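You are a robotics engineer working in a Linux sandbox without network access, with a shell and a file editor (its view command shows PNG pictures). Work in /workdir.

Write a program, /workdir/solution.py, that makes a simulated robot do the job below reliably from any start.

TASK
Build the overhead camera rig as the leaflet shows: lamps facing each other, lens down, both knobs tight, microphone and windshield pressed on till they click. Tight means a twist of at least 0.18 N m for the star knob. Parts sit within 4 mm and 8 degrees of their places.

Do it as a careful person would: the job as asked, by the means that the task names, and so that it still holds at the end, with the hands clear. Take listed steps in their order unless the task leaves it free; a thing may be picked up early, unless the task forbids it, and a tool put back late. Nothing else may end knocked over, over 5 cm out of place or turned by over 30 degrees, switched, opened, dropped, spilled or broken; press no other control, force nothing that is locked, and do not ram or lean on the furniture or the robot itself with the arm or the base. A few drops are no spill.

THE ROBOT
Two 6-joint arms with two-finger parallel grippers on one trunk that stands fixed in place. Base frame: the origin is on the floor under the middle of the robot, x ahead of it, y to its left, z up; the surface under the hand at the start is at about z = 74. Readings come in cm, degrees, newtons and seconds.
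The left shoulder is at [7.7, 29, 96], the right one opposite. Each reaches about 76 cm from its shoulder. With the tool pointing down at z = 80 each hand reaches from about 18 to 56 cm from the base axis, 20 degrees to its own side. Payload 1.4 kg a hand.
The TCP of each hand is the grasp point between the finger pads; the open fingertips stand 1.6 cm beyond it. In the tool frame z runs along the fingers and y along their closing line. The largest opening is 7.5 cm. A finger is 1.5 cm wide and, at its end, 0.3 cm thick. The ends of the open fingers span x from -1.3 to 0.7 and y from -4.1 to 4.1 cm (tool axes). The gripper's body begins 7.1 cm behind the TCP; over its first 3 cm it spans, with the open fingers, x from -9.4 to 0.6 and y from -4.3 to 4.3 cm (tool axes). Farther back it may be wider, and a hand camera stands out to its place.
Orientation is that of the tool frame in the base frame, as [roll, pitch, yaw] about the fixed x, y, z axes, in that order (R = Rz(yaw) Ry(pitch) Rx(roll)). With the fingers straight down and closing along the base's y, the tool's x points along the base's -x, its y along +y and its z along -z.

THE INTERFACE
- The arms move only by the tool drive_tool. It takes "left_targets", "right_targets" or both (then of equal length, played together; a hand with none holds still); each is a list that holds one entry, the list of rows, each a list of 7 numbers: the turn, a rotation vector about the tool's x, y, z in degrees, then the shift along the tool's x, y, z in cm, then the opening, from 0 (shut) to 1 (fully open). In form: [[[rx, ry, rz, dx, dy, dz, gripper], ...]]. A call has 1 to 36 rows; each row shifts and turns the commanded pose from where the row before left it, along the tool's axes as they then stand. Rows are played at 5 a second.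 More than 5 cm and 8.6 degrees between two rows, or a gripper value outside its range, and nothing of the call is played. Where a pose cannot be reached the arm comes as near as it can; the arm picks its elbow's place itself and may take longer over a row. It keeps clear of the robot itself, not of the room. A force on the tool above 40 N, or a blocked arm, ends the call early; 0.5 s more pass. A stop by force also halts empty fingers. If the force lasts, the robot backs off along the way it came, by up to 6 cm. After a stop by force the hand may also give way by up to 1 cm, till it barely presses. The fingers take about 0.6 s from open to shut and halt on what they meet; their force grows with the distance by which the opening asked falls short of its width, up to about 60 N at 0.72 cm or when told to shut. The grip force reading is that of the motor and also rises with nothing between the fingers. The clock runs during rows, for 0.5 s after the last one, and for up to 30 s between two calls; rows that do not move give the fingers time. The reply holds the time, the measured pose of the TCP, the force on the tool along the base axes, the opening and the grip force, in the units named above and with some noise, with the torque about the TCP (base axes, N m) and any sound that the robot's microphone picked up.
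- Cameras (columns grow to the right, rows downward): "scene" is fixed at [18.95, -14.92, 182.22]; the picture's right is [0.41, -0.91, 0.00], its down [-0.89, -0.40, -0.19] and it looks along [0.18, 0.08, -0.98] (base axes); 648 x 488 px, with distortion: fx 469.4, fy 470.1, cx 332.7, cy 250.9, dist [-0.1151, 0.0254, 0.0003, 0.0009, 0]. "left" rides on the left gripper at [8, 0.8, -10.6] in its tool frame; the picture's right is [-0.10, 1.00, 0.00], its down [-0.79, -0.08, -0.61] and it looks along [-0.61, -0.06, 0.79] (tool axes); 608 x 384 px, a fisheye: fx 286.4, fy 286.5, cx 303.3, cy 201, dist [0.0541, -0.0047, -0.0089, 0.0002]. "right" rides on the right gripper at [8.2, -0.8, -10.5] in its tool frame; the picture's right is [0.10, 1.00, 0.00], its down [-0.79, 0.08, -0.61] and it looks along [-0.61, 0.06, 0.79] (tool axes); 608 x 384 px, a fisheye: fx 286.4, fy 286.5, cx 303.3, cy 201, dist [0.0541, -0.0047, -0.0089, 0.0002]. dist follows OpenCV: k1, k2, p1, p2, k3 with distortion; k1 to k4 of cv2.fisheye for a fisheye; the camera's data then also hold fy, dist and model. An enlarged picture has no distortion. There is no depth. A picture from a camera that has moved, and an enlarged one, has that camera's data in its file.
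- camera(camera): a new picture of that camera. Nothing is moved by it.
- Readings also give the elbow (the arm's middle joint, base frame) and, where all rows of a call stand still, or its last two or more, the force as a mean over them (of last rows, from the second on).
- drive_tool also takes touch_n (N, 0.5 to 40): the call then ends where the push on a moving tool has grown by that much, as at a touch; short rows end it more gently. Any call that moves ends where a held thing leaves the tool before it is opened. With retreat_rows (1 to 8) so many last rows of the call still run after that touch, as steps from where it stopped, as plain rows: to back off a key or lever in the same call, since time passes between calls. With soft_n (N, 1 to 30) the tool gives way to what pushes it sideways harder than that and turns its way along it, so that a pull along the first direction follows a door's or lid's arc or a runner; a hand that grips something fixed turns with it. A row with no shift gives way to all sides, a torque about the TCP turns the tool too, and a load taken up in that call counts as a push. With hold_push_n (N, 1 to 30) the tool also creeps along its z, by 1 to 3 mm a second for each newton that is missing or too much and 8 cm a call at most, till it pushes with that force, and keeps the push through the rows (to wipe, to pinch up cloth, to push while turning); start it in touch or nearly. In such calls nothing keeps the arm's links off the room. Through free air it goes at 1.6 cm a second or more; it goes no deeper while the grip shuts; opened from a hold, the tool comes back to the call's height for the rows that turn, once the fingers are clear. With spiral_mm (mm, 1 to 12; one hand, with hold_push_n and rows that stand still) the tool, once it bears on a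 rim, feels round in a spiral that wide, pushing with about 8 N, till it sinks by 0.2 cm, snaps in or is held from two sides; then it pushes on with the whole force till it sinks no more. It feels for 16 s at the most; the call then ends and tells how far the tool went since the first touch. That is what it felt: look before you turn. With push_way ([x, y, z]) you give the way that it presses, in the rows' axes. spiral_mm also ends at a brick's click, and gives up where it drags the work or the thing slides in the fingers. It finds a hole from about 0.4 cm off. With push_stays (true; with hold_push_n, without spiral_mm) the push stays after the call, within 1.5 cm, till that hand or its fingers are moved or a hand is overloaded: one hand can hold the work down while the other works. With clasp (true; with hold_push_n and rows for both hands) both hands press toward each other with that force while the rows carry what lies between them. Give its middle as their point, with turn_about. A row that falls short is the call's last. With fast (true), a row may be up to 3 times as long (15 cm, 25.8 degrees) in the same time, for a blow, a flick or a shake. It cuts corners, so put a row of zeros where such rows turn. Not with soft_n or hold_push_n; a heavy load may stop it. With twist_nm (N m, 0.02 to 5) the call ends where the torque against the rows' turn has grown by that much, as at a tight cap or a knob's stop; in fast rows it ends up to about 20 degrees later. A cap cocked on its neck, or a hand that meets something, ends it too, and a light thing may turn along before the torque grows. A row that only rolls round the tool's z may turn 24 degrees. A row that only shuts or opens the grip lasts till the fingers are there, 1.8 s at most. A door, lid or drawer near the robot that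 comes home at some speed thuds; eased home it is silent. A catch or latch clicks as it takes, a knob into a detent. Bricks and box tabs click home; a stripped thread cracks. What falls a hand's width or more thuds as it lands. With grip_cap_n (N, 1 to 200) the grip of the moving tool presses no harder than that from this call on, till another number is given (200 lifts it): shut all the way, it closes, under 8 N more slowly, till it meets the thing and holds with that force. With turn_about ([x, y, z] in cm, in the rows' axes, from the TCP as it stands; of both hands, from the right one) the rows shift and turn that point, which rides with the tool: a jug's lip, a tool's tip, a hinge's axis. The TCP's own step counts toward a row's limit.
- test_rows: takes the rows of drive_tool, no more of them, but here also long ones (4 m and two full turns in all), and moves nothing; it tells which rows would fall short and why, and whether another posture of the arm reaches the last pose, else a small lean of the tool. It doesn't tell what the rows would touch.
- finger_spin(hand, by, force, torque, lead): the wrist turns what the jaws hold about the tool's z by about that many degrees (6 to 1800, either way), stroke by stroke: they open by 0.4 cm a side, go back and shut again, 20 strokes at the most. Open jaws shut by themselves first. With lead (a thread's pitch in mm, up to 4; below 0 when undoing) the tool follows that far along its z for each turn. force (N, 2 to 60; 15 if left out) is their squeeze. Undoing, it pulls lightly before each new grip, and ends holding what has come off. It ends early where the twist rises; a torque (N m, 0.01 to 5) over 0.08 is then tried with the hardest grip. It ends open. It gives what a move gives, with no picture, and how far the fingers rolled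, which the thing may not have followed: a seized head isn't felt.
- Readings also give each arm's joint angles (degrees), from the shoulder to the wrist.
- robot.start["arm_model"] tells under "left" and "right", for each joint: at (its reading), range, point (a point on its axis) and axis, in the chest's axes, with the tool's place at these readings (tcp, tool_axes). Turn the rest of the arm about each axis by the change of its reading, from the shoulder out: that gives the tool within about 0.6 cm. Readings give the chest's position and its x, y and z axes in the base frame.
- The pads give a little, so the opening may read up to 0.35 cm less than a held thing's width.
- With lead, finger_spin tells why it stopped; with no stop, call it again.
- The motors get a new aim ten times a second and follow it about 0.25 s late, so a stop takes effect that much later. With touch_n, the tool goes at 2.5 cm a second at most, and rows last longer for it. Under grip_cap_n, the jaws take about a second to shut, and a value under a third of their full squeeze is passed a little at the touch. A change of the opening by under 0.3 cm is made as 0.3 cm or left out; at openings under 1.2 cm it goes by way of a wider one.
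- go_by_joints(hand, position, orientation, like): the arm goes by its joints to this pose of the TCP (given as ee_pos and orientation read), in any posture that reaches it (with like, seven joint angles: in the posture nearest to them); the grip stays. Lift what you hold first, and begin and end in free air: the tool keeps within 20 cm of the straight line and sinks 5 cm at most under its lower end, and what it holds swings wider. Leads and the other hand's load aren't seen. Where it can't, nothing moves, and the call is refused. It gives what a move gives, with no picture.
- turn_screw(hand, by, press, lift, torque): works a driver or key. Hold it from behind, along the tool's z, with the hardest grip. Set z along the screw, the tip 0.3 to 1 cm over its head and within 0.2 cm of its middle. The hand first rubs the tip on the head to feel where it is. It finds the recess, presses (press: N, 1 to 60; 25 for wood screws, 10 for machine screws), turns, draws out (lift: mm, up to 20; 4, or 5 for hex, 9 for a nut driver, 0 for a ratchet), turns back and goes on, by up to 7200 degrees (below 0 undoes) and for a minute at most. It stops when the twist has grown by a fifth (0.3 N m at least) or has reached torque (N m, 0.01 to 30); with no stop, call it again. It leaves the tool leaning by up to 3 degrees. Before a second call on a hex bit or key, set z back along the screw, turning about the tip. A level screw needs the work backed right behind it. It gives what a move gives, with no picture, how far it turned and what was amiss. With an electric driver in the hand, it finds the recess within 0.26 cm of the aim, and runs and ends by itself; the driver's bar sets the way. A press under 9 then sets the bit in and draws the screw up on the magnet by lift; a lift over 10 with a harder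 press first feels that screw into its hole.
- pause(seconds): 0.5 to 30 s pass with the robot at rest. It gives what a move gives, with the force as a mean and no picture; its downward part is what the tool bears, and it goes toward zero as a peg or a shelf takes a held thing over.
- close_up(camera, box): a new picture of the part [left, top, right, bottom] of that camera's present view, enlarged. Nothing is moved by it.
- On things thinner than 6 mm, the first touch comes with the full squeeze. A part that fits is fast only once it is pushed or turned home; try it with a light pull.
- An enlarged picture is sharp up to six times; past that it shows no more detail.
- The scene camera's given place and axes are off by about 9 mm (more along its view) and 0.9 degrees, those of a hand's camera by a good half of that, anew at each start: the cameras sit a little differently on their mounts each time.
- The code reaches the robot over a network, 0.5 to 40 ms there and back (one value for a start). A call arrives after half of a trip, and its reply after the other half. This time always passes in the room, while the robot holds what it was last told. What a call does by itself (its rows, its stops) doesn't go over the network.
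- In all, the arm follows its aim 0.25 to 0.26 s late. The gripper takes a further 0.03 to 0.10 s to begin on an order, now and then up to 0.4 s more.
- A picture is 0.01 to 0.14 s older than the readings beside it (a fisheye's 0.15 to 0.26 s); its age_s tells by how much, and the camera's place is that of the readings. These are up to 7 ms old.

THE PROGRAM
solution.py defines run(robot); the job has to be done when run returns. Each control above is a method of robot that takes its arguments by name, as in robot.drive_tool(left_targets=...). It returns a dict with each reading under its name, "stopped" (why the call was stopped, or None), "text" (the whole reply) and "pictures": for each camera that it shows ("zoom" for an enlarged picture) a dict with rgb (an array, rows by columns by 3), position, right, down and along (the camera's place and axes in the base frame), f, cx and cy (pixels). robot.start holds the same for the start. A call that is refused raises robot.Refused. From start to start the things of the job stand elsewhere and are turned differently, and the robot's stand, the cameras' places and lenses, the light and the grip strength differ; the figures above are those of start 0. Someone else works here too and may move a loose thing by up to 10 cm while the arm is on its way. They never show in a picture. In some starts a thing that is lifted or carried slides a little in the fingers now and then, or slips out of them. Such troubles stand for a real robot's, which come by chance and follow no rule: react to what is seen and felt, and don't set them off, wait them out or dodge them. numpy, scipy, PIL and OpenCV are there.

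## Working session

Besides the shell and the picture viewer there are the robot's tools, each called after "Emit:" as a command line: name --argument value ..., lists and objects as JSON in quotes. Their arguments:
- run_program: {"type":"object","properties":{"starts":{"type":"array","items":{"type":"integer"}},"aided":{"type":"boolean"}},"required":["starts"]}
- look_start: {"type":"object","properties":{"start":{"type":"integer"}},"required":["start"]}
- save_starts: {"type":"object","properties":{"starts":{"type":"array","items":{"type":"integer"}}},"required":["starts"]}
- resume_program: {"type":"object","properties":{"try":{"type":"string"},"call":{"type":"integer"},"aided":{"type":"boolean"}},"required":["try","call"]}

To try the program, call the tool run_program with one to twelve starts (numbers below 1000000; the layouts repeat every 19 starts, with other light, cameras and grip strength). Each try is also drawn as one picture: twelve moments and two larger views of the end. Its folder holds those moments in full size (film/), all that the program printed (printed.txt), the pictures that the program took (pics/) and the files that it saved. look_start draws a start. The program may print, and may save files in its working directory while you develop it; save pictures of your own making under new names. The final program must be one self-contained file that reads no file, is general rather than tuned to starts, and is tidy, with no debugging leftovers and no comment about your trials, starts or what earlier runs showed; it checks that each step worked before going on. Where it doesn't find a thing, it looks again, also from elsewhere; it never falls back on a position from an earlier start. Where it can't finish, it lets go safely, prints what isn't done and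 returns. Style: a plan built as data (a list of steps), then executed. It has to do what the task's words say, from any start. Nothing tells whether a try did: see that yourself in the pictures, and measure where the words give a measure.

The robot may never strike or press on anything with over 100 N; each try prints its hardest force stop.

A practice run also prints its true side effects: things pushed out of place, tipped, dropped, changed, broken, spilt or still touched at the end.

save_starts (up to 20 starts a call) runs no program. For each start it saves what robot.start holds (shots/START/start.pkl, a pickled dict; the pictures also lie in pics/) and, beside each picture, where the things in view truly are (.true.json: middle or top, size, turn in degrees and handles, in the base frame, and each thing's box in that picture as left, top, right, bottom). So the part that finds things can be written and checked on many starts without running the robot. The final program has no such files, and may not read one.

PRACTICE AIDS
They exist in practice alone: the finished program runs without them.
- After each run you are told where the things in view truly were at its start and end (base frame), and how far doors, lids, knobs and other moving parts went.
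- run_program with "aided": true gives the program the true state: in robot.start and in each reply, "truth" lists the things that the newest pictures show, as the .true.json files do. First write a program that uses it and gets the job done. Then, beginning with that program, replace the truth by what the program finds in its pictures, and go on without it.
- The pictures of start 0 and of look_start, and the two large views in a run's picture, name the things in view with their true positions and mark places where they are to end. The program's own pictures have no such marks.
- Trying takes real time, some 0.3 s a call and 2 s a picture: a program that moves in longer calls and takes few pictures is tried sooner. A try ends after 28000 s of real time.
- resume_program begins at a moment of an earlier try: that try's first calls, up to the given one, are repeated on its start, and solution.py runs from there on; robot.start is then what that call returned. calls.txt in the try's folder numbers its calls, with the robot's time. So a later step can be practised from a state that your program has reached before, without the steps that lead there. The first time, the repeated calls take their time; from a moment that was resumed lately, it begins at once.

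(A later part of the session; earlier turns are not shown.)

```bash
cd /workdir && wc -l dev/src/*.py && cat dev/src/f_plan.py
```

```text
   252 dev/src/a_geom.py
   181 dev/src/b_parts.py
   242 dev/src/c_arm.py
   252 dev/src/d_lens.py
   160 dev/src/e_find.py
   339 dev/src/f_plan.py
   129 dev/src/g_robot.py
   240 dev/src/h_eyes.py
   315 dev/src/i_hands.py
   192 dev/src/j_plan.py
    10 dev/src/y_exp.py
    97 dev/src/z_debug.py
  2409 total


# ---------------------------------------------------------------------------------- planning

PEDESTAL = Shape(black=[box((-10, 16.5), 96, (78, 86.3))] + twice([lathe((6.5, 86), (6.5, 101), sides=8)], 6, 30))
CELLS = np.arange(0, 100.0), np.arange(-85, 85.0), np.arange(0, 50.0) + TABLE
APPROACH = 4.5      # the hand comes in and leaves along its fingers from at least this far
SPARE = 1.8         # the fingers open this much wider than a part to take it
RELEASE = 1.0       # and this much to let it go
LIFT = 3.0          # a part is lifted straight up at least this far
HOVER = 0.8         # and lined up this far above its seat's mouth
STOPOVER_COST = 1.5
MARGIN = 2.5        # on its way an arm keeps this far from everything
SWEEP = np.array([.7, .7, .55, .45, .35, .2])   # about how far the hand sweeps per degree of each joint


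def apart(balls, bulk):
    """Roughly, the least distance between each set of balls and an arm's bulk."""
    balls = balls[..., ::3, None, :]
    return (length(balls[..., :3] - bulk[:, :3]) - balls[..., 3] - bulk[:, 3]).min((-1, -2))


class Scene:
    """All that the arms have to keep clear of."""

    def __init__(self, arms):
        self.arms, self.things = arms, []
        self.shunned = []       # tool poses at which the present step has failed
        self.clutter = grid(*CELLS)[..., 2] - TABLE - 17
        self.free_table = np.zeros(self.clutter.shape[:2], bool)

    def furnish(self, height, bare):
        """Takes in the clutter's heights and the bare table, both given on the floor plan."""
        cells = np.moveaxis((grid(*CELLS[:2]) - [axis[0] for axis in FLOOR_PLAN]) / CELL, -1, 0)
        height = ndimage.map_coordinates(ndimage.maximum_filter(height, 2), cells, order=0, mode='nearest')
        self.clutter = ndimage.distance_transform_edt(CELLS[2] - TABLE >= height[..., None]) - .5
        self.free_table = ndimage.map_coordinates(bare, cells, order=0)

    def distance(self, points, ignore=(), within=5.0):
        """The distance from points to the nearest fixed or loose thing, where it is less than `within`."""
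        cell = (points - [axis[0] for axis in CELLS]).T
        nearest = ndimage.map_coordinates(self.clutter, cell, order=1, mode='nearest')
        shapes = [(t.world, t.shape) for t in self.things if not any(t.rides_on(other) for other in ignore)]
        for T, shape in shapes + [(np.eye(4), PEDESTAL)]:
            corners = apply(T, shape.bounds)
            low, high = corners.min(0), corners.max(0)
            near = True
            for axis in range(3):
                near = near & (np.abs(points[:, axis] - (low + high)[axis] / 2) < (high - low)[axis] / 2 + within)
            if near.any():
                nearest[near] = np.minimum(nearest[near], shape.distance(apply(inv(T), points[near])))
        return nearest

    def other(self, arm):
        return self.arms[self.arms[0] is arm]

    def clearance(self, arm, q, gap, ignore=(), load=None, other_arm=True):
        """The least distance between the arm and anything else, for each set of joint angles (3 cm at most)."""
        balls = arm.balls(q, gap, load)
        points, radii = balls[..., :3].reshape(-1, 3), balls[..., 3].ravel()
        nearest = np.minimum(self.distance(points, [*ignore, arm.tool], radii + 3), points[:, 2] - TABLE) - radii
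        nearest = nearest.reshape(balls.shape[:-1]).min(-1)
        if load is not None:
            nearest = np.minimum(nearest, arm.room_for(load, q))
        return np.minimum(nearest, np.minimum(apart(balls, self.other(arm).bulk()) - 2, 3) if other_arm else 3)

    def rate(self, arm, T, gap, ways, ignore):
        """The cost of working at each tool pose in T; infinite where it can't be done.

        `ways` lead from T to further poses that have to be free as well. The other arm will make room."""
        lean = angle_between(T[:, :3, 2], -UP)
        slant = np.abs(90 - angle_between(T[:, :3, 1], UP))
        cost = np.where((lean < 100) & (slant < 16), lean / 60 + slant / 6, np.inf)
        gap = np.minimum(np.broadcast_to(gap, cost.shape), FULL_GAP)
        room, clear = np.full(len(T), 90.0), np.full(len(T), 3.0)
        stations = [T] + [way(T) for way in ways]

        def room_at(poses, gaps):
            return self.clearance(arm, arm.solve(poses), gaps, ignore, other_arm=False)

        for poses in stations:
            live = np.isfinite(cost)
            room[live] = np.minimum(room[live], arm.slack(arm.solve(poses[live])))
            cost[room < 2] = np.inf
        for poses in stations:
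            live = np.flatnonzero(np.isfinite(cost))
            for some in np.array_split(live, len(live) // 1500 + 1) if len(live) else ():
                clear[some] = np.minimum(clear[some], room_at(poses[some], gap[some]))
            cost[clear < .08] = np.inf
        for failed in self.shunned:
            cost += 4 * (length(delta(failed, T) / [15, 15, 15, 25, 25, 25]) < 1)
        return cost + 8 / np.maximum(room, 1) + .3 / np.maximum(clear, .01)


def backed(distance):
    return lambda T: T @ at(z=-distance)


def raised(height):
    return lambda T: at(z=height) @ T


def standoff(shape, holds, gap):
    """How far the open hand has to back off from each hold of a shape to be well clear of it."""
    distances = APPROACH + 1.5 * np.arange(5)
    balls = finger_balls(np.minimum(gap, FULL_GAP))
    clear = [(shape.distance(apply(backed(d)(holds), balls[..., :3])) - balls[..., 3]).min(-1) > 1.2 for d in distances[:-1]]
    return distances[np.argmax(clear + [np.ones_like(clear[0])], axis=0)]


def ways_out(shape, holds, gap, count):
    """The ways by which `count` tool poses, which repeat these holds of a shape, are reached and left."""
    distance = np.resize(standoff(shape, holds, gap), count)
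    return [backed(distance / 2), backed(distance)]


def swung(axis, angle):
    """Turns poses about the z axis of the frame `axis`."""
    return lambda T: axis @ rz(angle) @ inv(axis) @ T


@dataclass
class Options:
    """For each hold of a part: what it costs one arm at one place, and the tool's pose for it."""
    cost: np.ndarray
    tool: np.ndarray


def rate_holds(scene, arm, thing, poses, ways, spare, chosen=slice(None), extra=0.0):
    """Rates the (chosen) holds of a thing at the best of several like poses, which may cost extra."""
    G, width, _ = [a[chosen] for a in thing.kind.holds]
    T = combine(poses, G)
    ways = ways + ways_out(thing.shape, G, width + spare, len(T))
    cost = scene.rate(arm, T, np.tile(width, len(poses)) + spare, ways, [thing]).reshape(len(poses), -1)
    cost += np.reshape(extra, (-1, 1))
    return Options(cost.min(0), T.reshape(len(poses), -1, 4, 4)[cost.argmin(0), np.arange(len(G))])


def rate_picks(scene, arm, thing, askew=0, spare=SPARE):
    """Rates the holds of a thing where it lies. Each number `askew` adds other ways to put the hand a little off them."""
    limits = (.2, .2, .4, 3, 3, 11 * spare) if thing.parent is None else (0, 0, .2, 5, 5, 5)
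    offsets = np.random.default_rng(askew).uniform((-1, -1, 0, -1, -1, -1), 1, (20 if askew else 0, 6)) * limits
    if thing.flat:
        offsets[:, 2:5] = 0
    offsets, middle = np.vstack([np.zeros(6), offsets]), pose(thing.middle)
    poses = combine(middle @ motion(offsets) @ inv(middle), thing.world @ thing.kind.symmetries)
    extra = np.repeat(length(offsets * (5, 5, 5, .3, .3, .25)), thing.kind.folds)
    return rate_holds(scene, arm, thing, poses, [raised(LIFT)], spare, extra=extra)


def seat_poses(kind, seat):
    return seat @ (rz(np.arange(0, 360, 15)) if kind is KNOB else kind.symmetries)


def seat_ways(kind, seat):
    """Where else the hand has to get with a part at its seat: above it, and round with a knob."""
    return [raised(kind.depth + HOVER)] + [swung(seat, -a) for a in (30, 60) if kind is KNOB]


def rate_seats(scene, arm, thing, seat):
    return rate_holds(scene, arm, thing, seat_poses(thing.kind, seat), seat_ways(thing.kind, seat), RELEASE)


def free_spots(scene, thing, count=9):
    """Places on the table or on the rig's mat with room for a thing, spread over where the arms work well."""
    rig = next(t for t in scene.things if t.kind is BASE)
    spots = grid(np.arange(22, 56, 2), np.arange(-48, 49, 2), [TABLE]).reshape(-1, 3)
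    spots = np.vstack([spots, apply(rig.world, [-.6, 0, 1.66])])
    size = thing.shape.radius
    ring = apply(rz(np.arange(0, 360, 30)), [size + 1.5, 0, 0])
    cells = np.round((spots[:, None] + ring)[..., :2] - [CELLS[0][0], CELLS[1][0]]).astype(int)
    on_table = scene.free_table[cells[..., 0], cells[..., 1]].all(1)
    room = scene.distance(spots + .8 * UP, [thing], 12) - size
    room[-1] = scene.distance(spots[-1:] + 2 * UP, [thing, rig], 12)[0] - size if size < 4.5 else 0
    from_arm = np.hypot(spots[:, 0] - 6, np.abs(spots[:, 1]) - 30)
    merit = np.where(on_table & (room > 2), np.minimum(room, 7) - np.abs(from_arm - 35) / 4, -np.inf)
    chosen = []
    while len(chosen) < count and np.isfinite(merit.max()):
        chosen.append(spots[merit.argmax()])
        merit[length(spots - chosen[-1]) < 9] = -np.inf
    return chosen


def stopovers(scene, thing, rests=None):
    """Poses in which a thing can be set down to be taken anew; unless told otherwise, upright or as it usually lies."""
    kind = thing.kind
    if rests is None:
        rests = [R for R in kind.rests if R is kind.rests[0] or R[2, 2] > .99]
    return [pose(spot) @ rz(yaw) @ thing.shape.resting(R) for spot in free_spots(scene, thing)
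            for R in rests for yaw in np.arange(0, kind.period(R), 30)]


def shortlist(cost, count=24):
    """The indices of a spread of the cheaper finite costs."""
    order = np.argsort(cost)[:np.isfinite(cost).sum()]
    return order[np.unique((np.linspace(0, 1, count) ** 2 * (len(order) - 1)).astype(int))] if len(order) else order


def cheapest_at(scene, thing, poses, costs, spare):
    """For each pose of a thing: the least of the given costs per arm and hold plus the cost of using it there."""
    best = np.full(len(poses), np.inf), [None] * len(poses)
    for arm, cost in costs.items():
        chosen = shortlist(cost)
        if not len(chosen) or not len(poses):
            continue
        G, width, _ = [a[chosen] for a in thing.kind.holds]
        turns = thing.kind.symmetries[::3 if thing.kind.round else 1]
        T = combine(combine(poses, turns), G)
        ways = [raised(LIFT), ways_out(thing.shape, G, width + spare, len(T))[1]]
        total = scene.rate(arm, T, np.resize(width, len(T)) + spare, ways, [thing])
        total = total.reshape(len(poses), len(turns), -1).min(1) + cost[chosen]
        for i in np.flatnonzero(total.min(1) < best[0]):
            best[0][i], best[1][i] = total[i].min(), (arm, chosen[total[i].argmin()])
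    return best


@dataclass
class Leg:
    """One carry: the arm, its hold of the part, where it takes it, and a stopover unless it ends in the seat."""
    cost: float
    arm: Arm = None
    hold: np.ndarray = None
    width: float = 0
    gap: float = 0
    pick: np.ndarray = None
    stopover: np.ndarray = None


def plan_carry(scene, thing, seat, by_then=nullcontext, direct=True):
    """The first leg of the best way to bring a thing to its seat. `by_then` gives the scene for the last leg.

    A thing that lies too far from upright for that is turned part of the way, and left to tip over."""
    def leg(cost, arm, i, stopover=None):
        return Leg(cost, arm, G[i], width[i], width[i] + spare, picks[arm].tool[i], stopover)

    def by_way_of(poses):
        there, how = cheapest_at(scene, thing, poses, {arm: picks[arm].cost + hold_cost for arm in picks}, RELEASE)
        return [leg(cost + STOPOVER_COST, *way, T) for cost, way, T in zip(there, how, poses) if way]

    G, width, hold_cost = thing.kind.holds
    with by_then():
        seats = {arm: rate_seats(scene, arm, thing, seat).cost + hold_cost for arm in scene.arms}
    legs = [Leg(np.inf)]
    for askew, spare in enumerate([SPARE] * 8 + [2 * SPARE, 2.5 * SPARE] * 2):
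        picks = {arm: rate_picks(scene, arm, thing, askew, spare) for arm in scene.arms}
        for arm in scene.arms if direct else ():
            total = picks[arm].cost + seats[arm]
            legs.append(leg(total.min(), arm, total.argmin()))
        least = min(p.cost.min() for p in picks.values()) + min(c.min() for c in seats.values())
        if least + STOPOVER_COST + 2 < min(each.cost for each in legs):
            firsts = by_way_of(stopovers(scene, thing))
            with by_then():
                onward = cheapest_at(scene, thing, [first.stopover for first in firsts], seats, SPARE)[0]
            legs += [replace(first, cost=first.cost + cost) for first, cost in zip(firsts, onward)]
            if not firsts and thing.world[2, 2] < .5:
                tilted = by_way_of(stopovers(scene, thing, [turn(axis, a) for axis in (0, 1) for a in (55, -55, 80, -80)]))
                legs += [replace(first, cost=first.cost + 12 - 12 * first.stopover[2, 2]) for first in tilted]
        best = min(legs, key=lambda each: each.cost)
        if best.cost < least + 12 + 5 * askew:
            break
    return best


def plan_path(scene, arm, goal):
    """Joint angles to pass through on the way to `goal`, and the distance that the arm keeps from things on it.

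    Free ways are grown out of both ends till two can be joined. The longer that takes, the closer they may pass."""
    ends, random = np.array([arm.q, goal]), np.random.default_rng(0)
    room = scene.clearance(arm, ends, arm.gap, load=arm.held)

    def headway(starts, stops):
        """Which share of each straight way is free."""
        counts = (length((stops - starts) * SWEEP) / min(margin, 1.2)).astype(int) + 2
        shares, leg = np.concatenate([np.linspace(0, 1, n) for n in counts]), np.repeat(np.arange(len(counts)), counts)
        q = stops[leg] - (stops - starts)[leg] * (1 - shares[:, None])
        needed = np.minimum((room - .15 + length((q[:, None] - ends) * SWEEP) / 6).min(1), margin)
        free = scene.clearance(arm, q, arm.gap, load=arm.held) >= needed
        return np.minimum.reduceat(np.where(free, 1, shares - 1 / (counts[leg] - 1)), counts.cumsum() - counts)

    def grown(ways):
        """Further ways that go on from the outermost ones: up and back along the fingers, later also at random."""
        tips = np.array([way[-1] for way in ways])
        rarity = (length((tips[:, None] - tips) * SWEEP) < 4).sum(1) ** -2.0
        chosen = random.choice(len(ways), 50, p=rarity / rarity.sum())
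        plain = random.random(50) < 1 / (1 + generation)
        up, back = plain * random.random((2, 50)) ** 2
        jolts = motion(random.normal(size=(50, 6)) * [4, 4, 4, 10, 10, 10] * ~plain[:, None])
        tips = tips[chosen]
        aims = arm.solve(raised(20 * up)(backed(10 * back)(arm.correction @ arm.true_pose(tips) @ jolts)))
        steps = (aims - tips) * headway(tips, aims).clip(0)[:, None]
        usable = (arm.slack(tips + steps) > 3) & (length(steps * SWEEP) > .8)
        return [np.vstack([ways[i], tip]) for i, tip in compress(zip(chosen, tips + steps), usable)]

    def shortened(route):
        if len(route) < 3:
            return list(route)
        return [route[0], *shortened(route[1 + np.flatnonzero(headway(route[0], route[1:]) == 1).max(initial=0):])]

    outward, inward = [ends[:1]], [ends[1:]]
    for generation, margin in enumerate([MARGIN] * 4 + [1.6] * 4 + [.9] * 8 if room[1] > -1 else []):
        pairs = np.unique(random.integers(0, [len(outward), len(inward)], (96, 2)), axis=0)
        routes = [(np.vstack([outward[i], inward[j][::-1]]), outward[i][-1], inward[j][-1]) for i, j in pairs]
        routes.sort(key=lambda route: length(np.diff(route[0], axis=0) * SWEEP).sum())
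        for first in range(0, len(routes), 12):
            some, starts, stops = zip(*routes[first:first + 12])
            for route in compress(some, headway(np.array(starts), np.array(stops)) == 1):
                return shortened(route), margin
        outward, inward = outward + grown(outward), inward + grown(inward)
        if generation > 1: note('   ways', len(outward), len(inward), np.ptp(arm.true_pose(np.array([w[-1] for w in inward]))[:, :3, 3], axis=0), level=4)  #dbg
    raise Mishap('there is no free way for the arm')


def plan_lookout(scene, arm, points, elsewhere):
    """Joint angles from which the arm's camera has a good view of some points, well away from the other arm."""
    other, spot = scene.other(arm), points.mean(0)
    q = np.random.default_rng(0).uniform([-35, -30, 50, -10, 50, -80], [70, 50, 135, 82, 130, 80], (30000, 6))
    q = np.vstack([arm.q, q])
    cameras = arm.camera_pose(q, arm.errors)
    off_centre = arm.lens.project(apply(inv(cameras), spot)) - arm.lens.centre + [0, 95]
    sight = cameras[:, :3, 3] - spot
    merit = 30 / np.maximum(length(sight), 22) - length((q - arm.q) * SWEEP) / 250
    for viewer in [other] * int(length(other.tool.T[:3, 3] - spot) < 20) + [arm] * elsewhere:
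        merit *= .3 + length(np.cross(unit(sight), unit(viewer.camera.world[:3, 3] - spot)))
    fitting = np.flatnonzero((np.abs(off_centre) < [160, 45]).all(1) & (cameras[:, 2, 3] > TABLE + 16))
    balls = arm.balls(q[fitting], arm.gap)
    low = (balls[..., 2] - balls[..., 3]).min(1) < TABLE + 11
    fitting = fitting[~low & (apart(balls, other.bulk()) > 7) & (arm.slack(q[fitting]) > 5)]
    fitting = fitting[np.argsort(-merit[fitting])[:600]]
    fitting = fitting[scene.clearance(arm, q[fitting], arm.gap) > 2.9]
    if not len(fitting):
        return None
    eyes = cameras[fitting, None, :3, 3]
    lines = points + np.linspace(.1, .95, 30)[:, None, None, None] * (eyes - points)
    blocked = (scene.distance(lines.reshape(-1, 3), [other.tool], 1) < 0).reshape(lines.shape[:-1]).any(0)
    blocked |= screened(eyes, points, np.vstack([other.balls(other.q, other.gap), other.screen()]))
    blocked |= ~arm.lens.shows(arm.lens.project(apply(inv(cameras[fitting]), points)), np.array([75, 10]))
    merit = merit[fitting] * (1.05 - blocked.mean(1)) ** 2
    note('   lookout', arm.name, len(fitting), merit.max(), 1 - blocked.mean(1)[merit.argmax()], length(sight[fitting[merit.argmax()]]), level=2)  #dbg
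    return q[fitting[merit.argmax()]]
```

```bash
cd /workdir && cat dev/src/a_geom.py dev/src/b_parts.py
```

```text
"""Builds the overhead camera rig of the leaflet with two arms.

The hands' cameras survey the table and calibrate the arms against the rig's base. For each step
of PLAN the part is found, a grasp is chosen that suits both its present and its final place (by
way of the table if none does), and the part is lined up by sight, seated by feel and inspected.
Lengths are in cm, angles in degrees, forces in N. A pose is a 4 x 4 matrix.
"""
from contextlib import contextmanager, nullcontext, suppress
from copy import copy
from dataclasses import dataclass, replace
from functools import cached_property
from itertools import chain, compress

import cv2
import numpy as np
from scipy import linalg, ndimage
from scipy.spatial import ConvexHull
from scipy.spatial.transform import Rotation

TABLE = 74.0
UP = np.array([0.0, 0.0, 1.0])


class Mishap(Exception):
    """Something did not go as planned; the step is tried again."""


# ---------------------------------------------------------------------------------- geometry

def pose(position=(0, 0, 0), rotation=None):
    position = np.asarray(position, float)
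    T = np.tile(np.eye(4), position.shape[:-1] + (1, 1))
    T[..., :3, 3] = position
    if rotation is not None:
        T[..., :3, :3] = rotation
    return T


def at(x=0, y=0, z=0):
    return pose(np.stack(np.broadcast_arrays(x, y, z), -1))


def turn(axis, angle):
    angle = np.radians(angle)
    T = np.tile(np.eye(4), np.shape(angle) + (1, 1))
    i, j = (axis + 1) % 3, (axis + 2) % 3
    T[..., i, i] = T[..., j, j] = np.cos(angle)
    T[..., j, i] = np.sin(angle)
    T[..., i, j] = -np.sin(angle)
    return T


def rx(angle):
    return turn(0, angle)


def ry(angle):
    return turn(1, angle)


def rz(angle):
    return turn(2, angle)


def inv(T):
    R = np.swapaxes(T[..., :3, :3], -1, -2)
    return pose(-(R @ T[..., :3, 3:])[..., 0], R)


def apply(T, points):
    """Points given in the frame T (or in each of many frames), in T's parent frame."""
    points = np.asarray(points, float)
    shift = T[..., :3, 3] if points.ndim == 1 else T[..., None, :3, 3]
    return points @ np.swapaxes(T[..., :3, :3], -1, -2) + shift


def delta(A, B):
    """The shift and the rotation vector that lead from A to B, in A's axes."""
    D = inv(A) @ B
    return np.concatenate([D[..., :3, 3], Rotation.from_matrix(D[..., :3, :3]).as_rotvec(degrees=True)], -1)


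def motion(d):
    """The pose that a shift and a rotation vector lead to."""
    d = np.array(d, float)
    return pose(d[..., :3], Rotation.from_rotvec(d[..., 3:], degrees=True).as_matrix())


def length(v):
    return np.linalg.norm(v, axis=-1)


def unit(v):
    return v / (length(v)[..., None] + 1e-12)


def angle_between(a, b):
    return np.degrees(np.arccos(np.clip((unit(a) * unit(b)).sum(-1), -1, 1)))


def nearest_pose(poses, T):
    return poses[length(delta(poses, T)).argmin()]


def combine(A, B):
    """Every pose of A followed by every pose of B."""
    return (np.reshape(A, (-1, 1, 4, 4)) @ np.reshape(B, (1, -1, 4, 4))).reshape(-1, 4, 4)


def grid(*axes):
    return np.stack(np.meshgrid(*axes, indexing='ij'), -1).astype(float)


# ------------------------------------------------------------------------------------ shapes

COLOURS = {
    'table': (135, 175, 148), 'plate': (78, 78, 80), 'black': (38, 38, 38), 'pink': (225, 150, 135),
    'red': (160, 45, 42), 'yellow': (185, 150, 25), 'white': (150, 160, 150), 'wood': (175, 135, 80),
    'brass': (170, 135, 45), 'grey': (105, 103, 105), 'blue': (45, 85, 175), 'orange': (205, 115, 35),
    'led': (130, 120, 70), 'screen': None, 'steel': None, 'hole': None}
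MATERIALS = list(COLOURS)


def box(x, y, z, rounding=0):
    """The corners of a box; x and y are either widths or ranges."""
    x, y = [(-a / 2, a / 2) if np.isscalar(a) else a for a in (x, y)]
    corners = grid(x, y, z).reshape(-1, 3)
    if not rounding:
        return corners
    outward = np.sign(corners - corners.mean(0))[:, None]
    octant = unit(np.array([[1, 0, 0], [0, 1, 0], [0, 0, 1], [7, 4, 0], [4, 7, 0], [7, 0, 4],
                            [4, 0, 7], [0, 7, 4], [0, 4, 7], [1, 1, 1]]))
    return (corners[:, None] + rounding * outward * (octant - 1)).reshape(-1, 3)


def lathe(*profile, sides=24):
    """A solid of revolution about z, from pairs of radius and height."""
    return apply(rz((np.arange(sides) + .5) * 360 / sides), [[r, 0, z] for r, z in profile]).reshape(-1, 3)


def walls(outer, inner, z):
    (X, Y), (x, y) = np.divide(outer, 2), np.divide(inner, 2)
    return [box((-X, -x), (-Y, Y), z), box((x, X), (-Y, Y), z), box((-X, X), (y, Y), z), box((-X, X), (-Y, -y), z)]


def twice(solids, x=0, y=0):
    """The solids moved by x and y, and their mirror images (across x, unless y is given)."""
    mirror = [1, -1, 1] if y else [-1, 1, 1]
    return [(s + [x, y, 0]) * m for s in solids for m in (1, mirror)]


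class Shape:
    """A union of convex solids, given as lists of corner points under the names of their materials."""

    def __init__(self, **solids):
        pieces = [(points, name) for name, group in solids.items() for points in group]
        self.solids = [points for points, _ in pieces]
        self.material = np.array([MATERIALS.index(name) for _, name in pieces])
        self.corners = np.vstack(self.solids)
        edges, normals, planes, offset = [], [], [], 0
        for points in self.solids:
            hull = ConvexHull(points)
            faces = hull.equations
            planes.append(faces[np.unique(faces.round(4) + 0.0, axis=0, return_index=True)[1]])
            for i, neighbours in enumerate(hull.neighbors):
                for k, j in enumerate(neighbours):
                    if j > i and faces[i, :3] @ faces[j, :3] < .9999:
                        edges.append(np.delete(hull.simplices[i], k) + offset)
                        normals.append(faces[[i, j], :3])
            offset += len(points)
        self.edges, self.normals, self.planes = np.array(edges), np.array(normals), np.vstack(planes)
        self.crease = (self.normals[:, 0] * self.normals[:, 1]).sum(1) < .77
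        self.owner = np.repeat(np.arange(len(planes)), [len(p) for p in planes])
        self.first = np.searchsorted(self.owner, np.arange(len(planes)))
        self.low, self.high = self.corners.min(0), self.corners.max(0)
        self.middle = (self.low + self.high) / 2
        self.radius = length(self.corners - self.middle).max()
        self.bounds = box(*zip(self.low, self.high))
        self.blocks = []
        for points in self.solids:
            middle, half = (points.max(0) + points.min(0)) / 2, np.ptp(points, axis=0) / 2
            reach = length((points - middle)[:, :2]).max()
            self.blocks.append((middle, half, reach if np.pi * reach ** 2 < 4 * half[0] * half[1] else 0))

    def cast(self, origin, rays):
        """Distance, face normal and material where each ray first meets the shape."""
        slope = rays @ self.planes[:, :3].T
        t = -(self.planes[:, :3] @ origin + self.planes[:, 3]) / np.where(slope == 0, 1e-12, slope)
        entering = np.where(slope < 0, t, -1e9)
        near = np.maximum.reduceat(entering, self.first, axis=1)
        far = np.minimum.reduceat(np.where(slope >= 0, t, 1e9), self.first, axis=1)
        near = np.where((near < far) & (near > 0), near, np.inf)
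        solid = near.argmin(1)
        face = np.where(self.owner == solid[:, None], entering, -np.inf).argmax(1)
        return near.min(1), self.planes[face, :3], self.material[solid]

    def outside(self, points):
        """How far the points lie outside the nearest solid's faces; negative within."""
        heights = points @ self.planes[:, :3].T + self.planes[:, 3]
        return np.maximum.reduceat(heights, self.first, axis=-1).min(-1)

    def distance(self, points):
        """The points' signed distance from the boxes and cylinders that enclose the solids."""
        nearest = np.inf
        for middle, half, radius in self.blocks:
            d = np.abs(points - middle) - half
            if radius:
                d = np.stack([length((points - middle)[..., :2]) - radius, d[..., 2]], -1)
            nearest = np.minimum(nearest, length(np.maximum(d, 0)) + np.minimum(d.max(-1), 0))
        return nearest

    def resting(self, T):
        """The pose T, shifted so that the shape stands on the plane z = 0 with its middle over the origin."""
        return at(*-apply(T, self.middle)[:2], -apply(T, self.corners)[:, 2].min()) @ T

    def outline(self):
        """Small balls (x, y, z, radius) along the edges of the shape's bounding box."""
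        axes = [np.linspace(a, b, int((b - a) / 1.5) + 2) for a, b in zip(self.low + .1, self.high - .1)]
        points = grid(*axes).reshape(-1, 3)
        on_edge = (np.abs(points - self.middle) > self.high - self.middle - .11).sum(1) > 1
        return np.c_[points[on_edge], np.full(on_edge.sum(), .1)]


class Frame:
    """A pose relative to a parent frame (or to the robot's base), with or without a shape."""

    def __init__(self, T, parent=None, shape=None):
        self.T, self.parent, self.shape = T, parent, shape

    @property
    def world(self):
        return self.T if self.parent is None else self.parent.world @ self.T

    def rides_on(self, frame):
        return self is frame or (self.parent is not None and self.parent.rides_on(frame))

    def attach(self, parent):
        self.T = self.world if parent is None else inv(parent.world) @ self.world
        self.parent = parent


class Span(Frame):
    """A level frame midway between two others, with its x from the first to the second."""

    def __init__(self, first, second):
        super().__init__(np.eye(4))
        self.ends = first, second

    @property
    def world(self):
        a, b = [end.world[:3, 3] for end in self.ends]
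        return pose((a + b) / 2) @ rz(np.degrees(np.arctan2(*(b - a)[1::-1])))


# ------------------------------------------------------------------------------------- parts

def pinch(spot, width, closing, cost=0.0, above=-99.0, below=99.0, within=99.0):
    """Grasps of a spot from all around one closing line ('x', '-x', 'y', '-y' or 'z' of the part).

    The fingertips stay `above` and `below` given heights, and `within` a distance past the spot
    sideways, where a table may be. Gives each tool pose with its width and cost."""
    line = {'x': rz(90), '-x': rz(-90), 'y': rz(0), '-y': rz(180), 'z': rx(90)}[closing]
    grasps = []
    for tilt in (180,) if closing == 'z' else range(0, 360, 5):
        T = ry(tilt) @ at(z=-.4)
        tips = apply(T, [[.6, 0, 1.6], [-.75, 0, 1.6]])
        way = np.sign(T[0, 2].round(3))
        back = max(0, (way * tips[:, 0]).max() - within)
        lowest, highest = spot[2] + np.sort(tips[:, 2])
        up = max(0, above - lowest) if T[2, 2] < .2 else min(0, below - highest)
        grasps.append((pose(spot) @ line @ at(-way * back, 0, up) @ T, width, cost))
    return grasps


@dataclass(eq=False)
class Kind:
    """A sort of thing. Its frame has z up as it is built in, and its origin in the middle of its foot."""
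    name: str
    shape: Shape
    colours: list        # the colour classes by which it is found
    folds: int           # its symmetry about z
    rests: list          # the ways it can lie on the table, the usual one first
    grasps: list = ()
    squeeze: float = 60
    depth: float = 0     # how far it sinks from first meeting its seat
    lead: float = .2     # and how far till it is sure to be in
    push: float = 8
    clicks: bool = False
    mouths: tuple = (0,)    # where along its x it meets its seat
    corner: tuple = ()      # for a close fit with no lead-in: a corner of the face that enters first

    def __post_init__(self):
        self.symmetries = rz(np.arange(self.folds) * 360 / self.folds)
        self.round = self.folds > 6
        self.rests = [self.shape.resting(R) for R in self.rests]

    def period(self, rest):
        """The least turn on the table after which it looks the same."""
        return 360 / self.folds if abs(rest[2, 2]) > .99 else 360

    @cached_property
    def holds(self):
        """The grasps in which the pads, and only they, touch the part: tool poses, widths and costs."""
        pad = grid(np.arange(.6, -8, -.2), [1], np.arange(1.6, -6, -.2)).reshape(-1, 3)
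        pad = pad[pad[:, 0] > np.interp(pad[:, 2], [-5.6, -4.3, -1.6, 1.6], [-9.4, -6.3, -3.2, -.75])]
        palm = np.array(PALM_BALLS)
        holds = []
        for T, width, cost in self.grasps:
            gaps = np.array([self.shape.outside(apply(T, pad * [1, side * width / 2, 1])) for side in (1, -1)])
            patch = pad[(gaps.max(0) < .12) & (pad[:, 2] > -2)]
            if len(patch) > 1 and gaps.min() > -.07 and (self.shape.distance(apply(T, palm[:, :3])) > palm[:, 3]).all():
                holds.append((T, width, cost + .5 / length(patch.std(0)) + 15 * (len(patch) < 6)))
        return tuple(map(np.array, zip(*holds)))


def star():
    """The knob's six lobes, as three crossed slabs and a round core."""
    lobe = [apply(rz([a, -a]), [r, 0, z]) for r, a in [(1.66, 3), (1.59, 9), (1.51, 15), (1.3, 30)] for z in (.7, 1.8)]
    slabs = [apply(rz([a, a + 180]), np.vstack(lobe)).reshape(-1, 3) for a in (30, 90, 150)]
    return slabs + [lathe((1.365, .7), (1.365, 1.8))]


UPRIGHT, INVERTED = rz(0), rx(180)

BASE = Kind('base', Shape(
    plate=[box(17, 32, (0, 1.65), .2)],
    pink=[box((-5.86, 4.72), 17.04, (1, 1.66))],
    black=twice(walls((3.16, 3.16), (2.08, 2.08), (1.65, 5.4)), 1.94, 13),
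    steel=twice([lathe((.85, 1.65), (.85, 2.55), (.58, 3), sides=4)], -5.5, 12),
    brass=[lathe((.35, 1.65), (.35, 2), (.22, 2.4), sides=16) + [6.75, -7, 0]]), ['pink'], 1, [UPRIGHT])

POST_BLOCK = Kind('post block', Shape(
    wood=[box(11.6, 5.6, (0, .56))] + twice(walls((4, 4), (2.36, 2.36), (.56, 2.76)), 3.3)), ['wood'], 2, [UPRIGHT])

FILTER_BLOCK = Kind('filter block', Shape(
    wood=[box(12.4, 4.4, (0, .56))] + twice(walls((5.6, 1.76), (4.45, .45), (.56, 2.18)), 3.3)), ['wood', 'blue'], 2, [UPRIGHT])

MICROPHONE = Kind('microphone', Shape(
    black=[lathe((1.4, 0), (1.4, 1)), lathe((1, 1), (.7, 1.3)), lathe((.7, 1), (.7, 3.4))],
    brass=[lathe((1.03, 3.4), (1.03, 3.8))],
    grey=[lathe((.7, 3.8), (.7, 5.7), (.48, 6))]), ['black', 'pale', 'wood'], 36, [ry(97), UPRIGHT],
    pinch((0, 0, 4.9), 1.4, 'y', above=3.95, within=.55) + pinch((0, 0, 2.3), 1.4, 'y', within=.8)
    + pinch((0, 0, .6), 2.8, 'y', above=.2, within=1.1) + pinch((0, 0, 3.6), 2.06, 'y', 1, within=.7),
    depth=.75, push=30, clicks=True)

WINDSHIELD = Kind('windshield', Shape(
    yellow=[lathe((1.32, 0), (1.5, .3), (1.5, 2.63), (1.22, 3.34), (.61, 3.75), (.1, 3.8))],
    hole=[lathe((.76, -.01), (.76, .1))]), ['yellow'], 36, [ry(90), UPRIGHT],
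    pinch((0, 0, 1.6), 3, 'y', within=1.1) + pinch((0, 0, 1.9), 3.7, 'z', 3), depth=2.2, push=30, clicks=True)

LAMP = Kind('lamp', Shape(
    black=[box(3.4, 3.4, (0, 1.9), .06), box(5, (-1.3, .6), (3.8, 8), .15), box(5, (.6, 1.35), (3.7, 4.1))]
    + twice([box((2.17, 2.5), (.6, 1.35), (4.1, 7.9)), box((1.78, 2.17), (1.04, 1.35), (4.1, 7.62))]),
    steel=[lathe((.5, 1.9), (.5, 3.8), sides=12)],
    led=[box(4.3, (.5, .62), (4.2, 7.7))]), ['black', 'wood'], 1, [UPRIGHT, rx(84), rx(-87), ry(96), ry(-96), INVERTED],
    [g for sign in ('', '-') for g in pinch((0, -.1, 6.3), 5, sign + 'x', .3, within=1)
     + pinch((0, -.1, 5.2), 5, sign + 'x', within=1)
     + pinch((0, -.35, 7.4), 1.9, sign + 'y', .7, above=6.8) + pinch((0, 0, 1), 3.4, sign + 'y', 1, above=.3)
     + pinch((0, 0, 1), 3.4, sign + 'x', 1, above=.3)], depth=1.35, push=12)

BLUE_FILTER, ORANGE_FILTER = [Kind(
    colour + ' filter', Shape(**{colour: [box(4.2, .3, (0, 5.8))]}), [like], 2, [rx(90)],
    pinch((0, 0, 5), .3, 'y', above=4.25) + pinch((0, 0, 5), 4.2, 'x', 4, above=4.25)
    + pinch((0, 0, 5), 4.2, 'x', 15, above=4.25, within=.05),
    squeeze=30, depth=3.9, lead=.65, push=17) for colour, like in (('blue', 'blue'), ('orange', 'wood'))]

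POST = Kind('post', Shape(
    steel=[np.vstack([box(2, 2, (.45, 15)), box(1.3, 1.3, (0, 0))]),
           lathe((.3, 15), (.3, 16.6), (.18, 16.8), sides=12)]), ['pale'], 4, [ry(90)],
    [g for z in (7.5, 10, 12, 13.8) for g in pinch((0, 0, z), 2, 'y', 2 / (15 - z), within=.8)], depth=3.75, push=10)

BAR = Kind('cross bar', Shape(
    steel=walls((7.05, 5.5), (4.8, 3.6), (0, 1)) + twice([box((3.5, 14.6), 2.55, (0, 1))]),
    hole=twice([lathe((.38, .9), (.38, 1.005), sides=16)], 13)), ['pale'], 2, [UPRIGHT],
    [g for x in (0, 2, -2) for g in pinch((x, 0, .5), 5.5, 'y', .6 * abs(x), above=.15)]
    + [g for x in (5.5, -5.5) for g in pinch((x, 0, .5), 2.55, 'y', 5, above=.15)]
    + [g for y in (2, -2) for g in pinch((0, y, .5), 7.05, 'x', 4, above=.15)], depth=1.8, mouths=(-13, 13))

KNOB = Kind('star knob', Shape(
    black=[lathe((.9, 0), (.9, .7))] + star()), ['black'], 6, [UPRIGHT, INVERTED, rx(90)],
    pinch((0, 0, 1.2), 3.3, 'y', 0, .35, 1.6) + pinch((0, 0, 1.2), 3, 'x', 30, .35, 1.6, 1.1), depth=.85, push=5)

CRADLE = Kind('cradle', Shape(
    red=walls((6.7, 4.9), (6, 4.22), (1.4, 2.4)) + walls((6.7, 4.9), (2.74, 2.74), (1, 1.4))
    + walls((4.6, 3.4), (2.74, 2.74), (0, 1))), ['red'], 2, [UPRIGHT, INVERTED],
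    pinch((0, 0, 1.8), 4.9, 'y', 0, 1.35, 2.15) + pinch((0, 0, 1.8), 6.7, 'x', 1.5, 1.35, 2.15),
    depth=1, push=5, corner=(2.3, 1.7, 0))

CAMERA = Kind('camera', Shape(
    white=[box(5.8, 4, (1, 3.79), .4)], screen=[box(4.4, 3, (3.6, 3.8))],
    black=[lathe((1.2, 0), (1.2, 1))]), ['pale', 'black'], 2, [UPRIGHT, INVERTED, rx(90), ry(90)],
    pinch((0, 0, 2.8), 4, 'y', 0, 2.4, 3.4) + pinch((0, 0, 2.8), 5.8, 'x', .3, 2.4, 3.4),
    depth=1, push=5, corner=(2.9, 2, 1))


# What is to be found, the more striking things first, and the blocks in whose slots some of them stand.
INVENTORY = [POST_BLOCK, POST, POST, FILTER_BLOCK, BLUE_FILTER, ORANGE_FILTER, CRADLE, WINDSHIELD, BAR, LAMP, LAMP,
             CAMERA, MICROPHONE, KNOB, KNOB]
BLOCK_OF = {POST: POST_BLOCK, BLUE_FILTER: FILTER_BLOCK, ORANGE_FILTER: FILTER_BLOCK}
SLOTS = at([-3.3, 3.3], 0, .6)


class Thing(Frame):
    """A thing on the table or in the rig. Its stance gives the covariance with which it may lie off its pose."""

    def __init__(self, kind, T, parent=None, stance=None):
        super().__init__(T, parent, kind.shape)
        self.kind, self.stance = kind, stance
        self.rivals = []        # other poses that a closer look may yet bear out
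        self.origins = []       # where it has lain on the table
        self.entered = False    # whether it stands straight in its seat's mouth, or deeper
        self.turned = 0         # how far it has been screwed on

    @property
    def middle(self):
        return apply(self.world, self.shape.middle)

    @property
    def region(self):
        return self.middle + 1.2 * (apply(self.world, self.shape.bounds) - self.middle)

    @property
    def flat(self):
        """Whether it lies so low that the fingertips have to touch the table to take it."""
        return np.ptp(self.region[:, 2]) < .8

    def variants(self):
        """Its pose, and other ways in which it could lie on the same spot."""
        spot, radius = at(*self.middle[:2], apply(self.world, self.shape.corners)[:, 2].min()), self.shape.radius
        poses = spot @ rz(np.array([0, -45, 45, -90, 90]) / radius) @ inv(spot) @ self.world
        if radius > 6:
            return list(combine(poses, at([0, -1.5, 1.5, 0, 0], [0, 0, 0, -.8, .8])))
        return [*poses, *[spot @ rz(yaw) @ R for R in self.kind.rests for yaw in np.arange(0, self.kind.period(R), 30)]]
```

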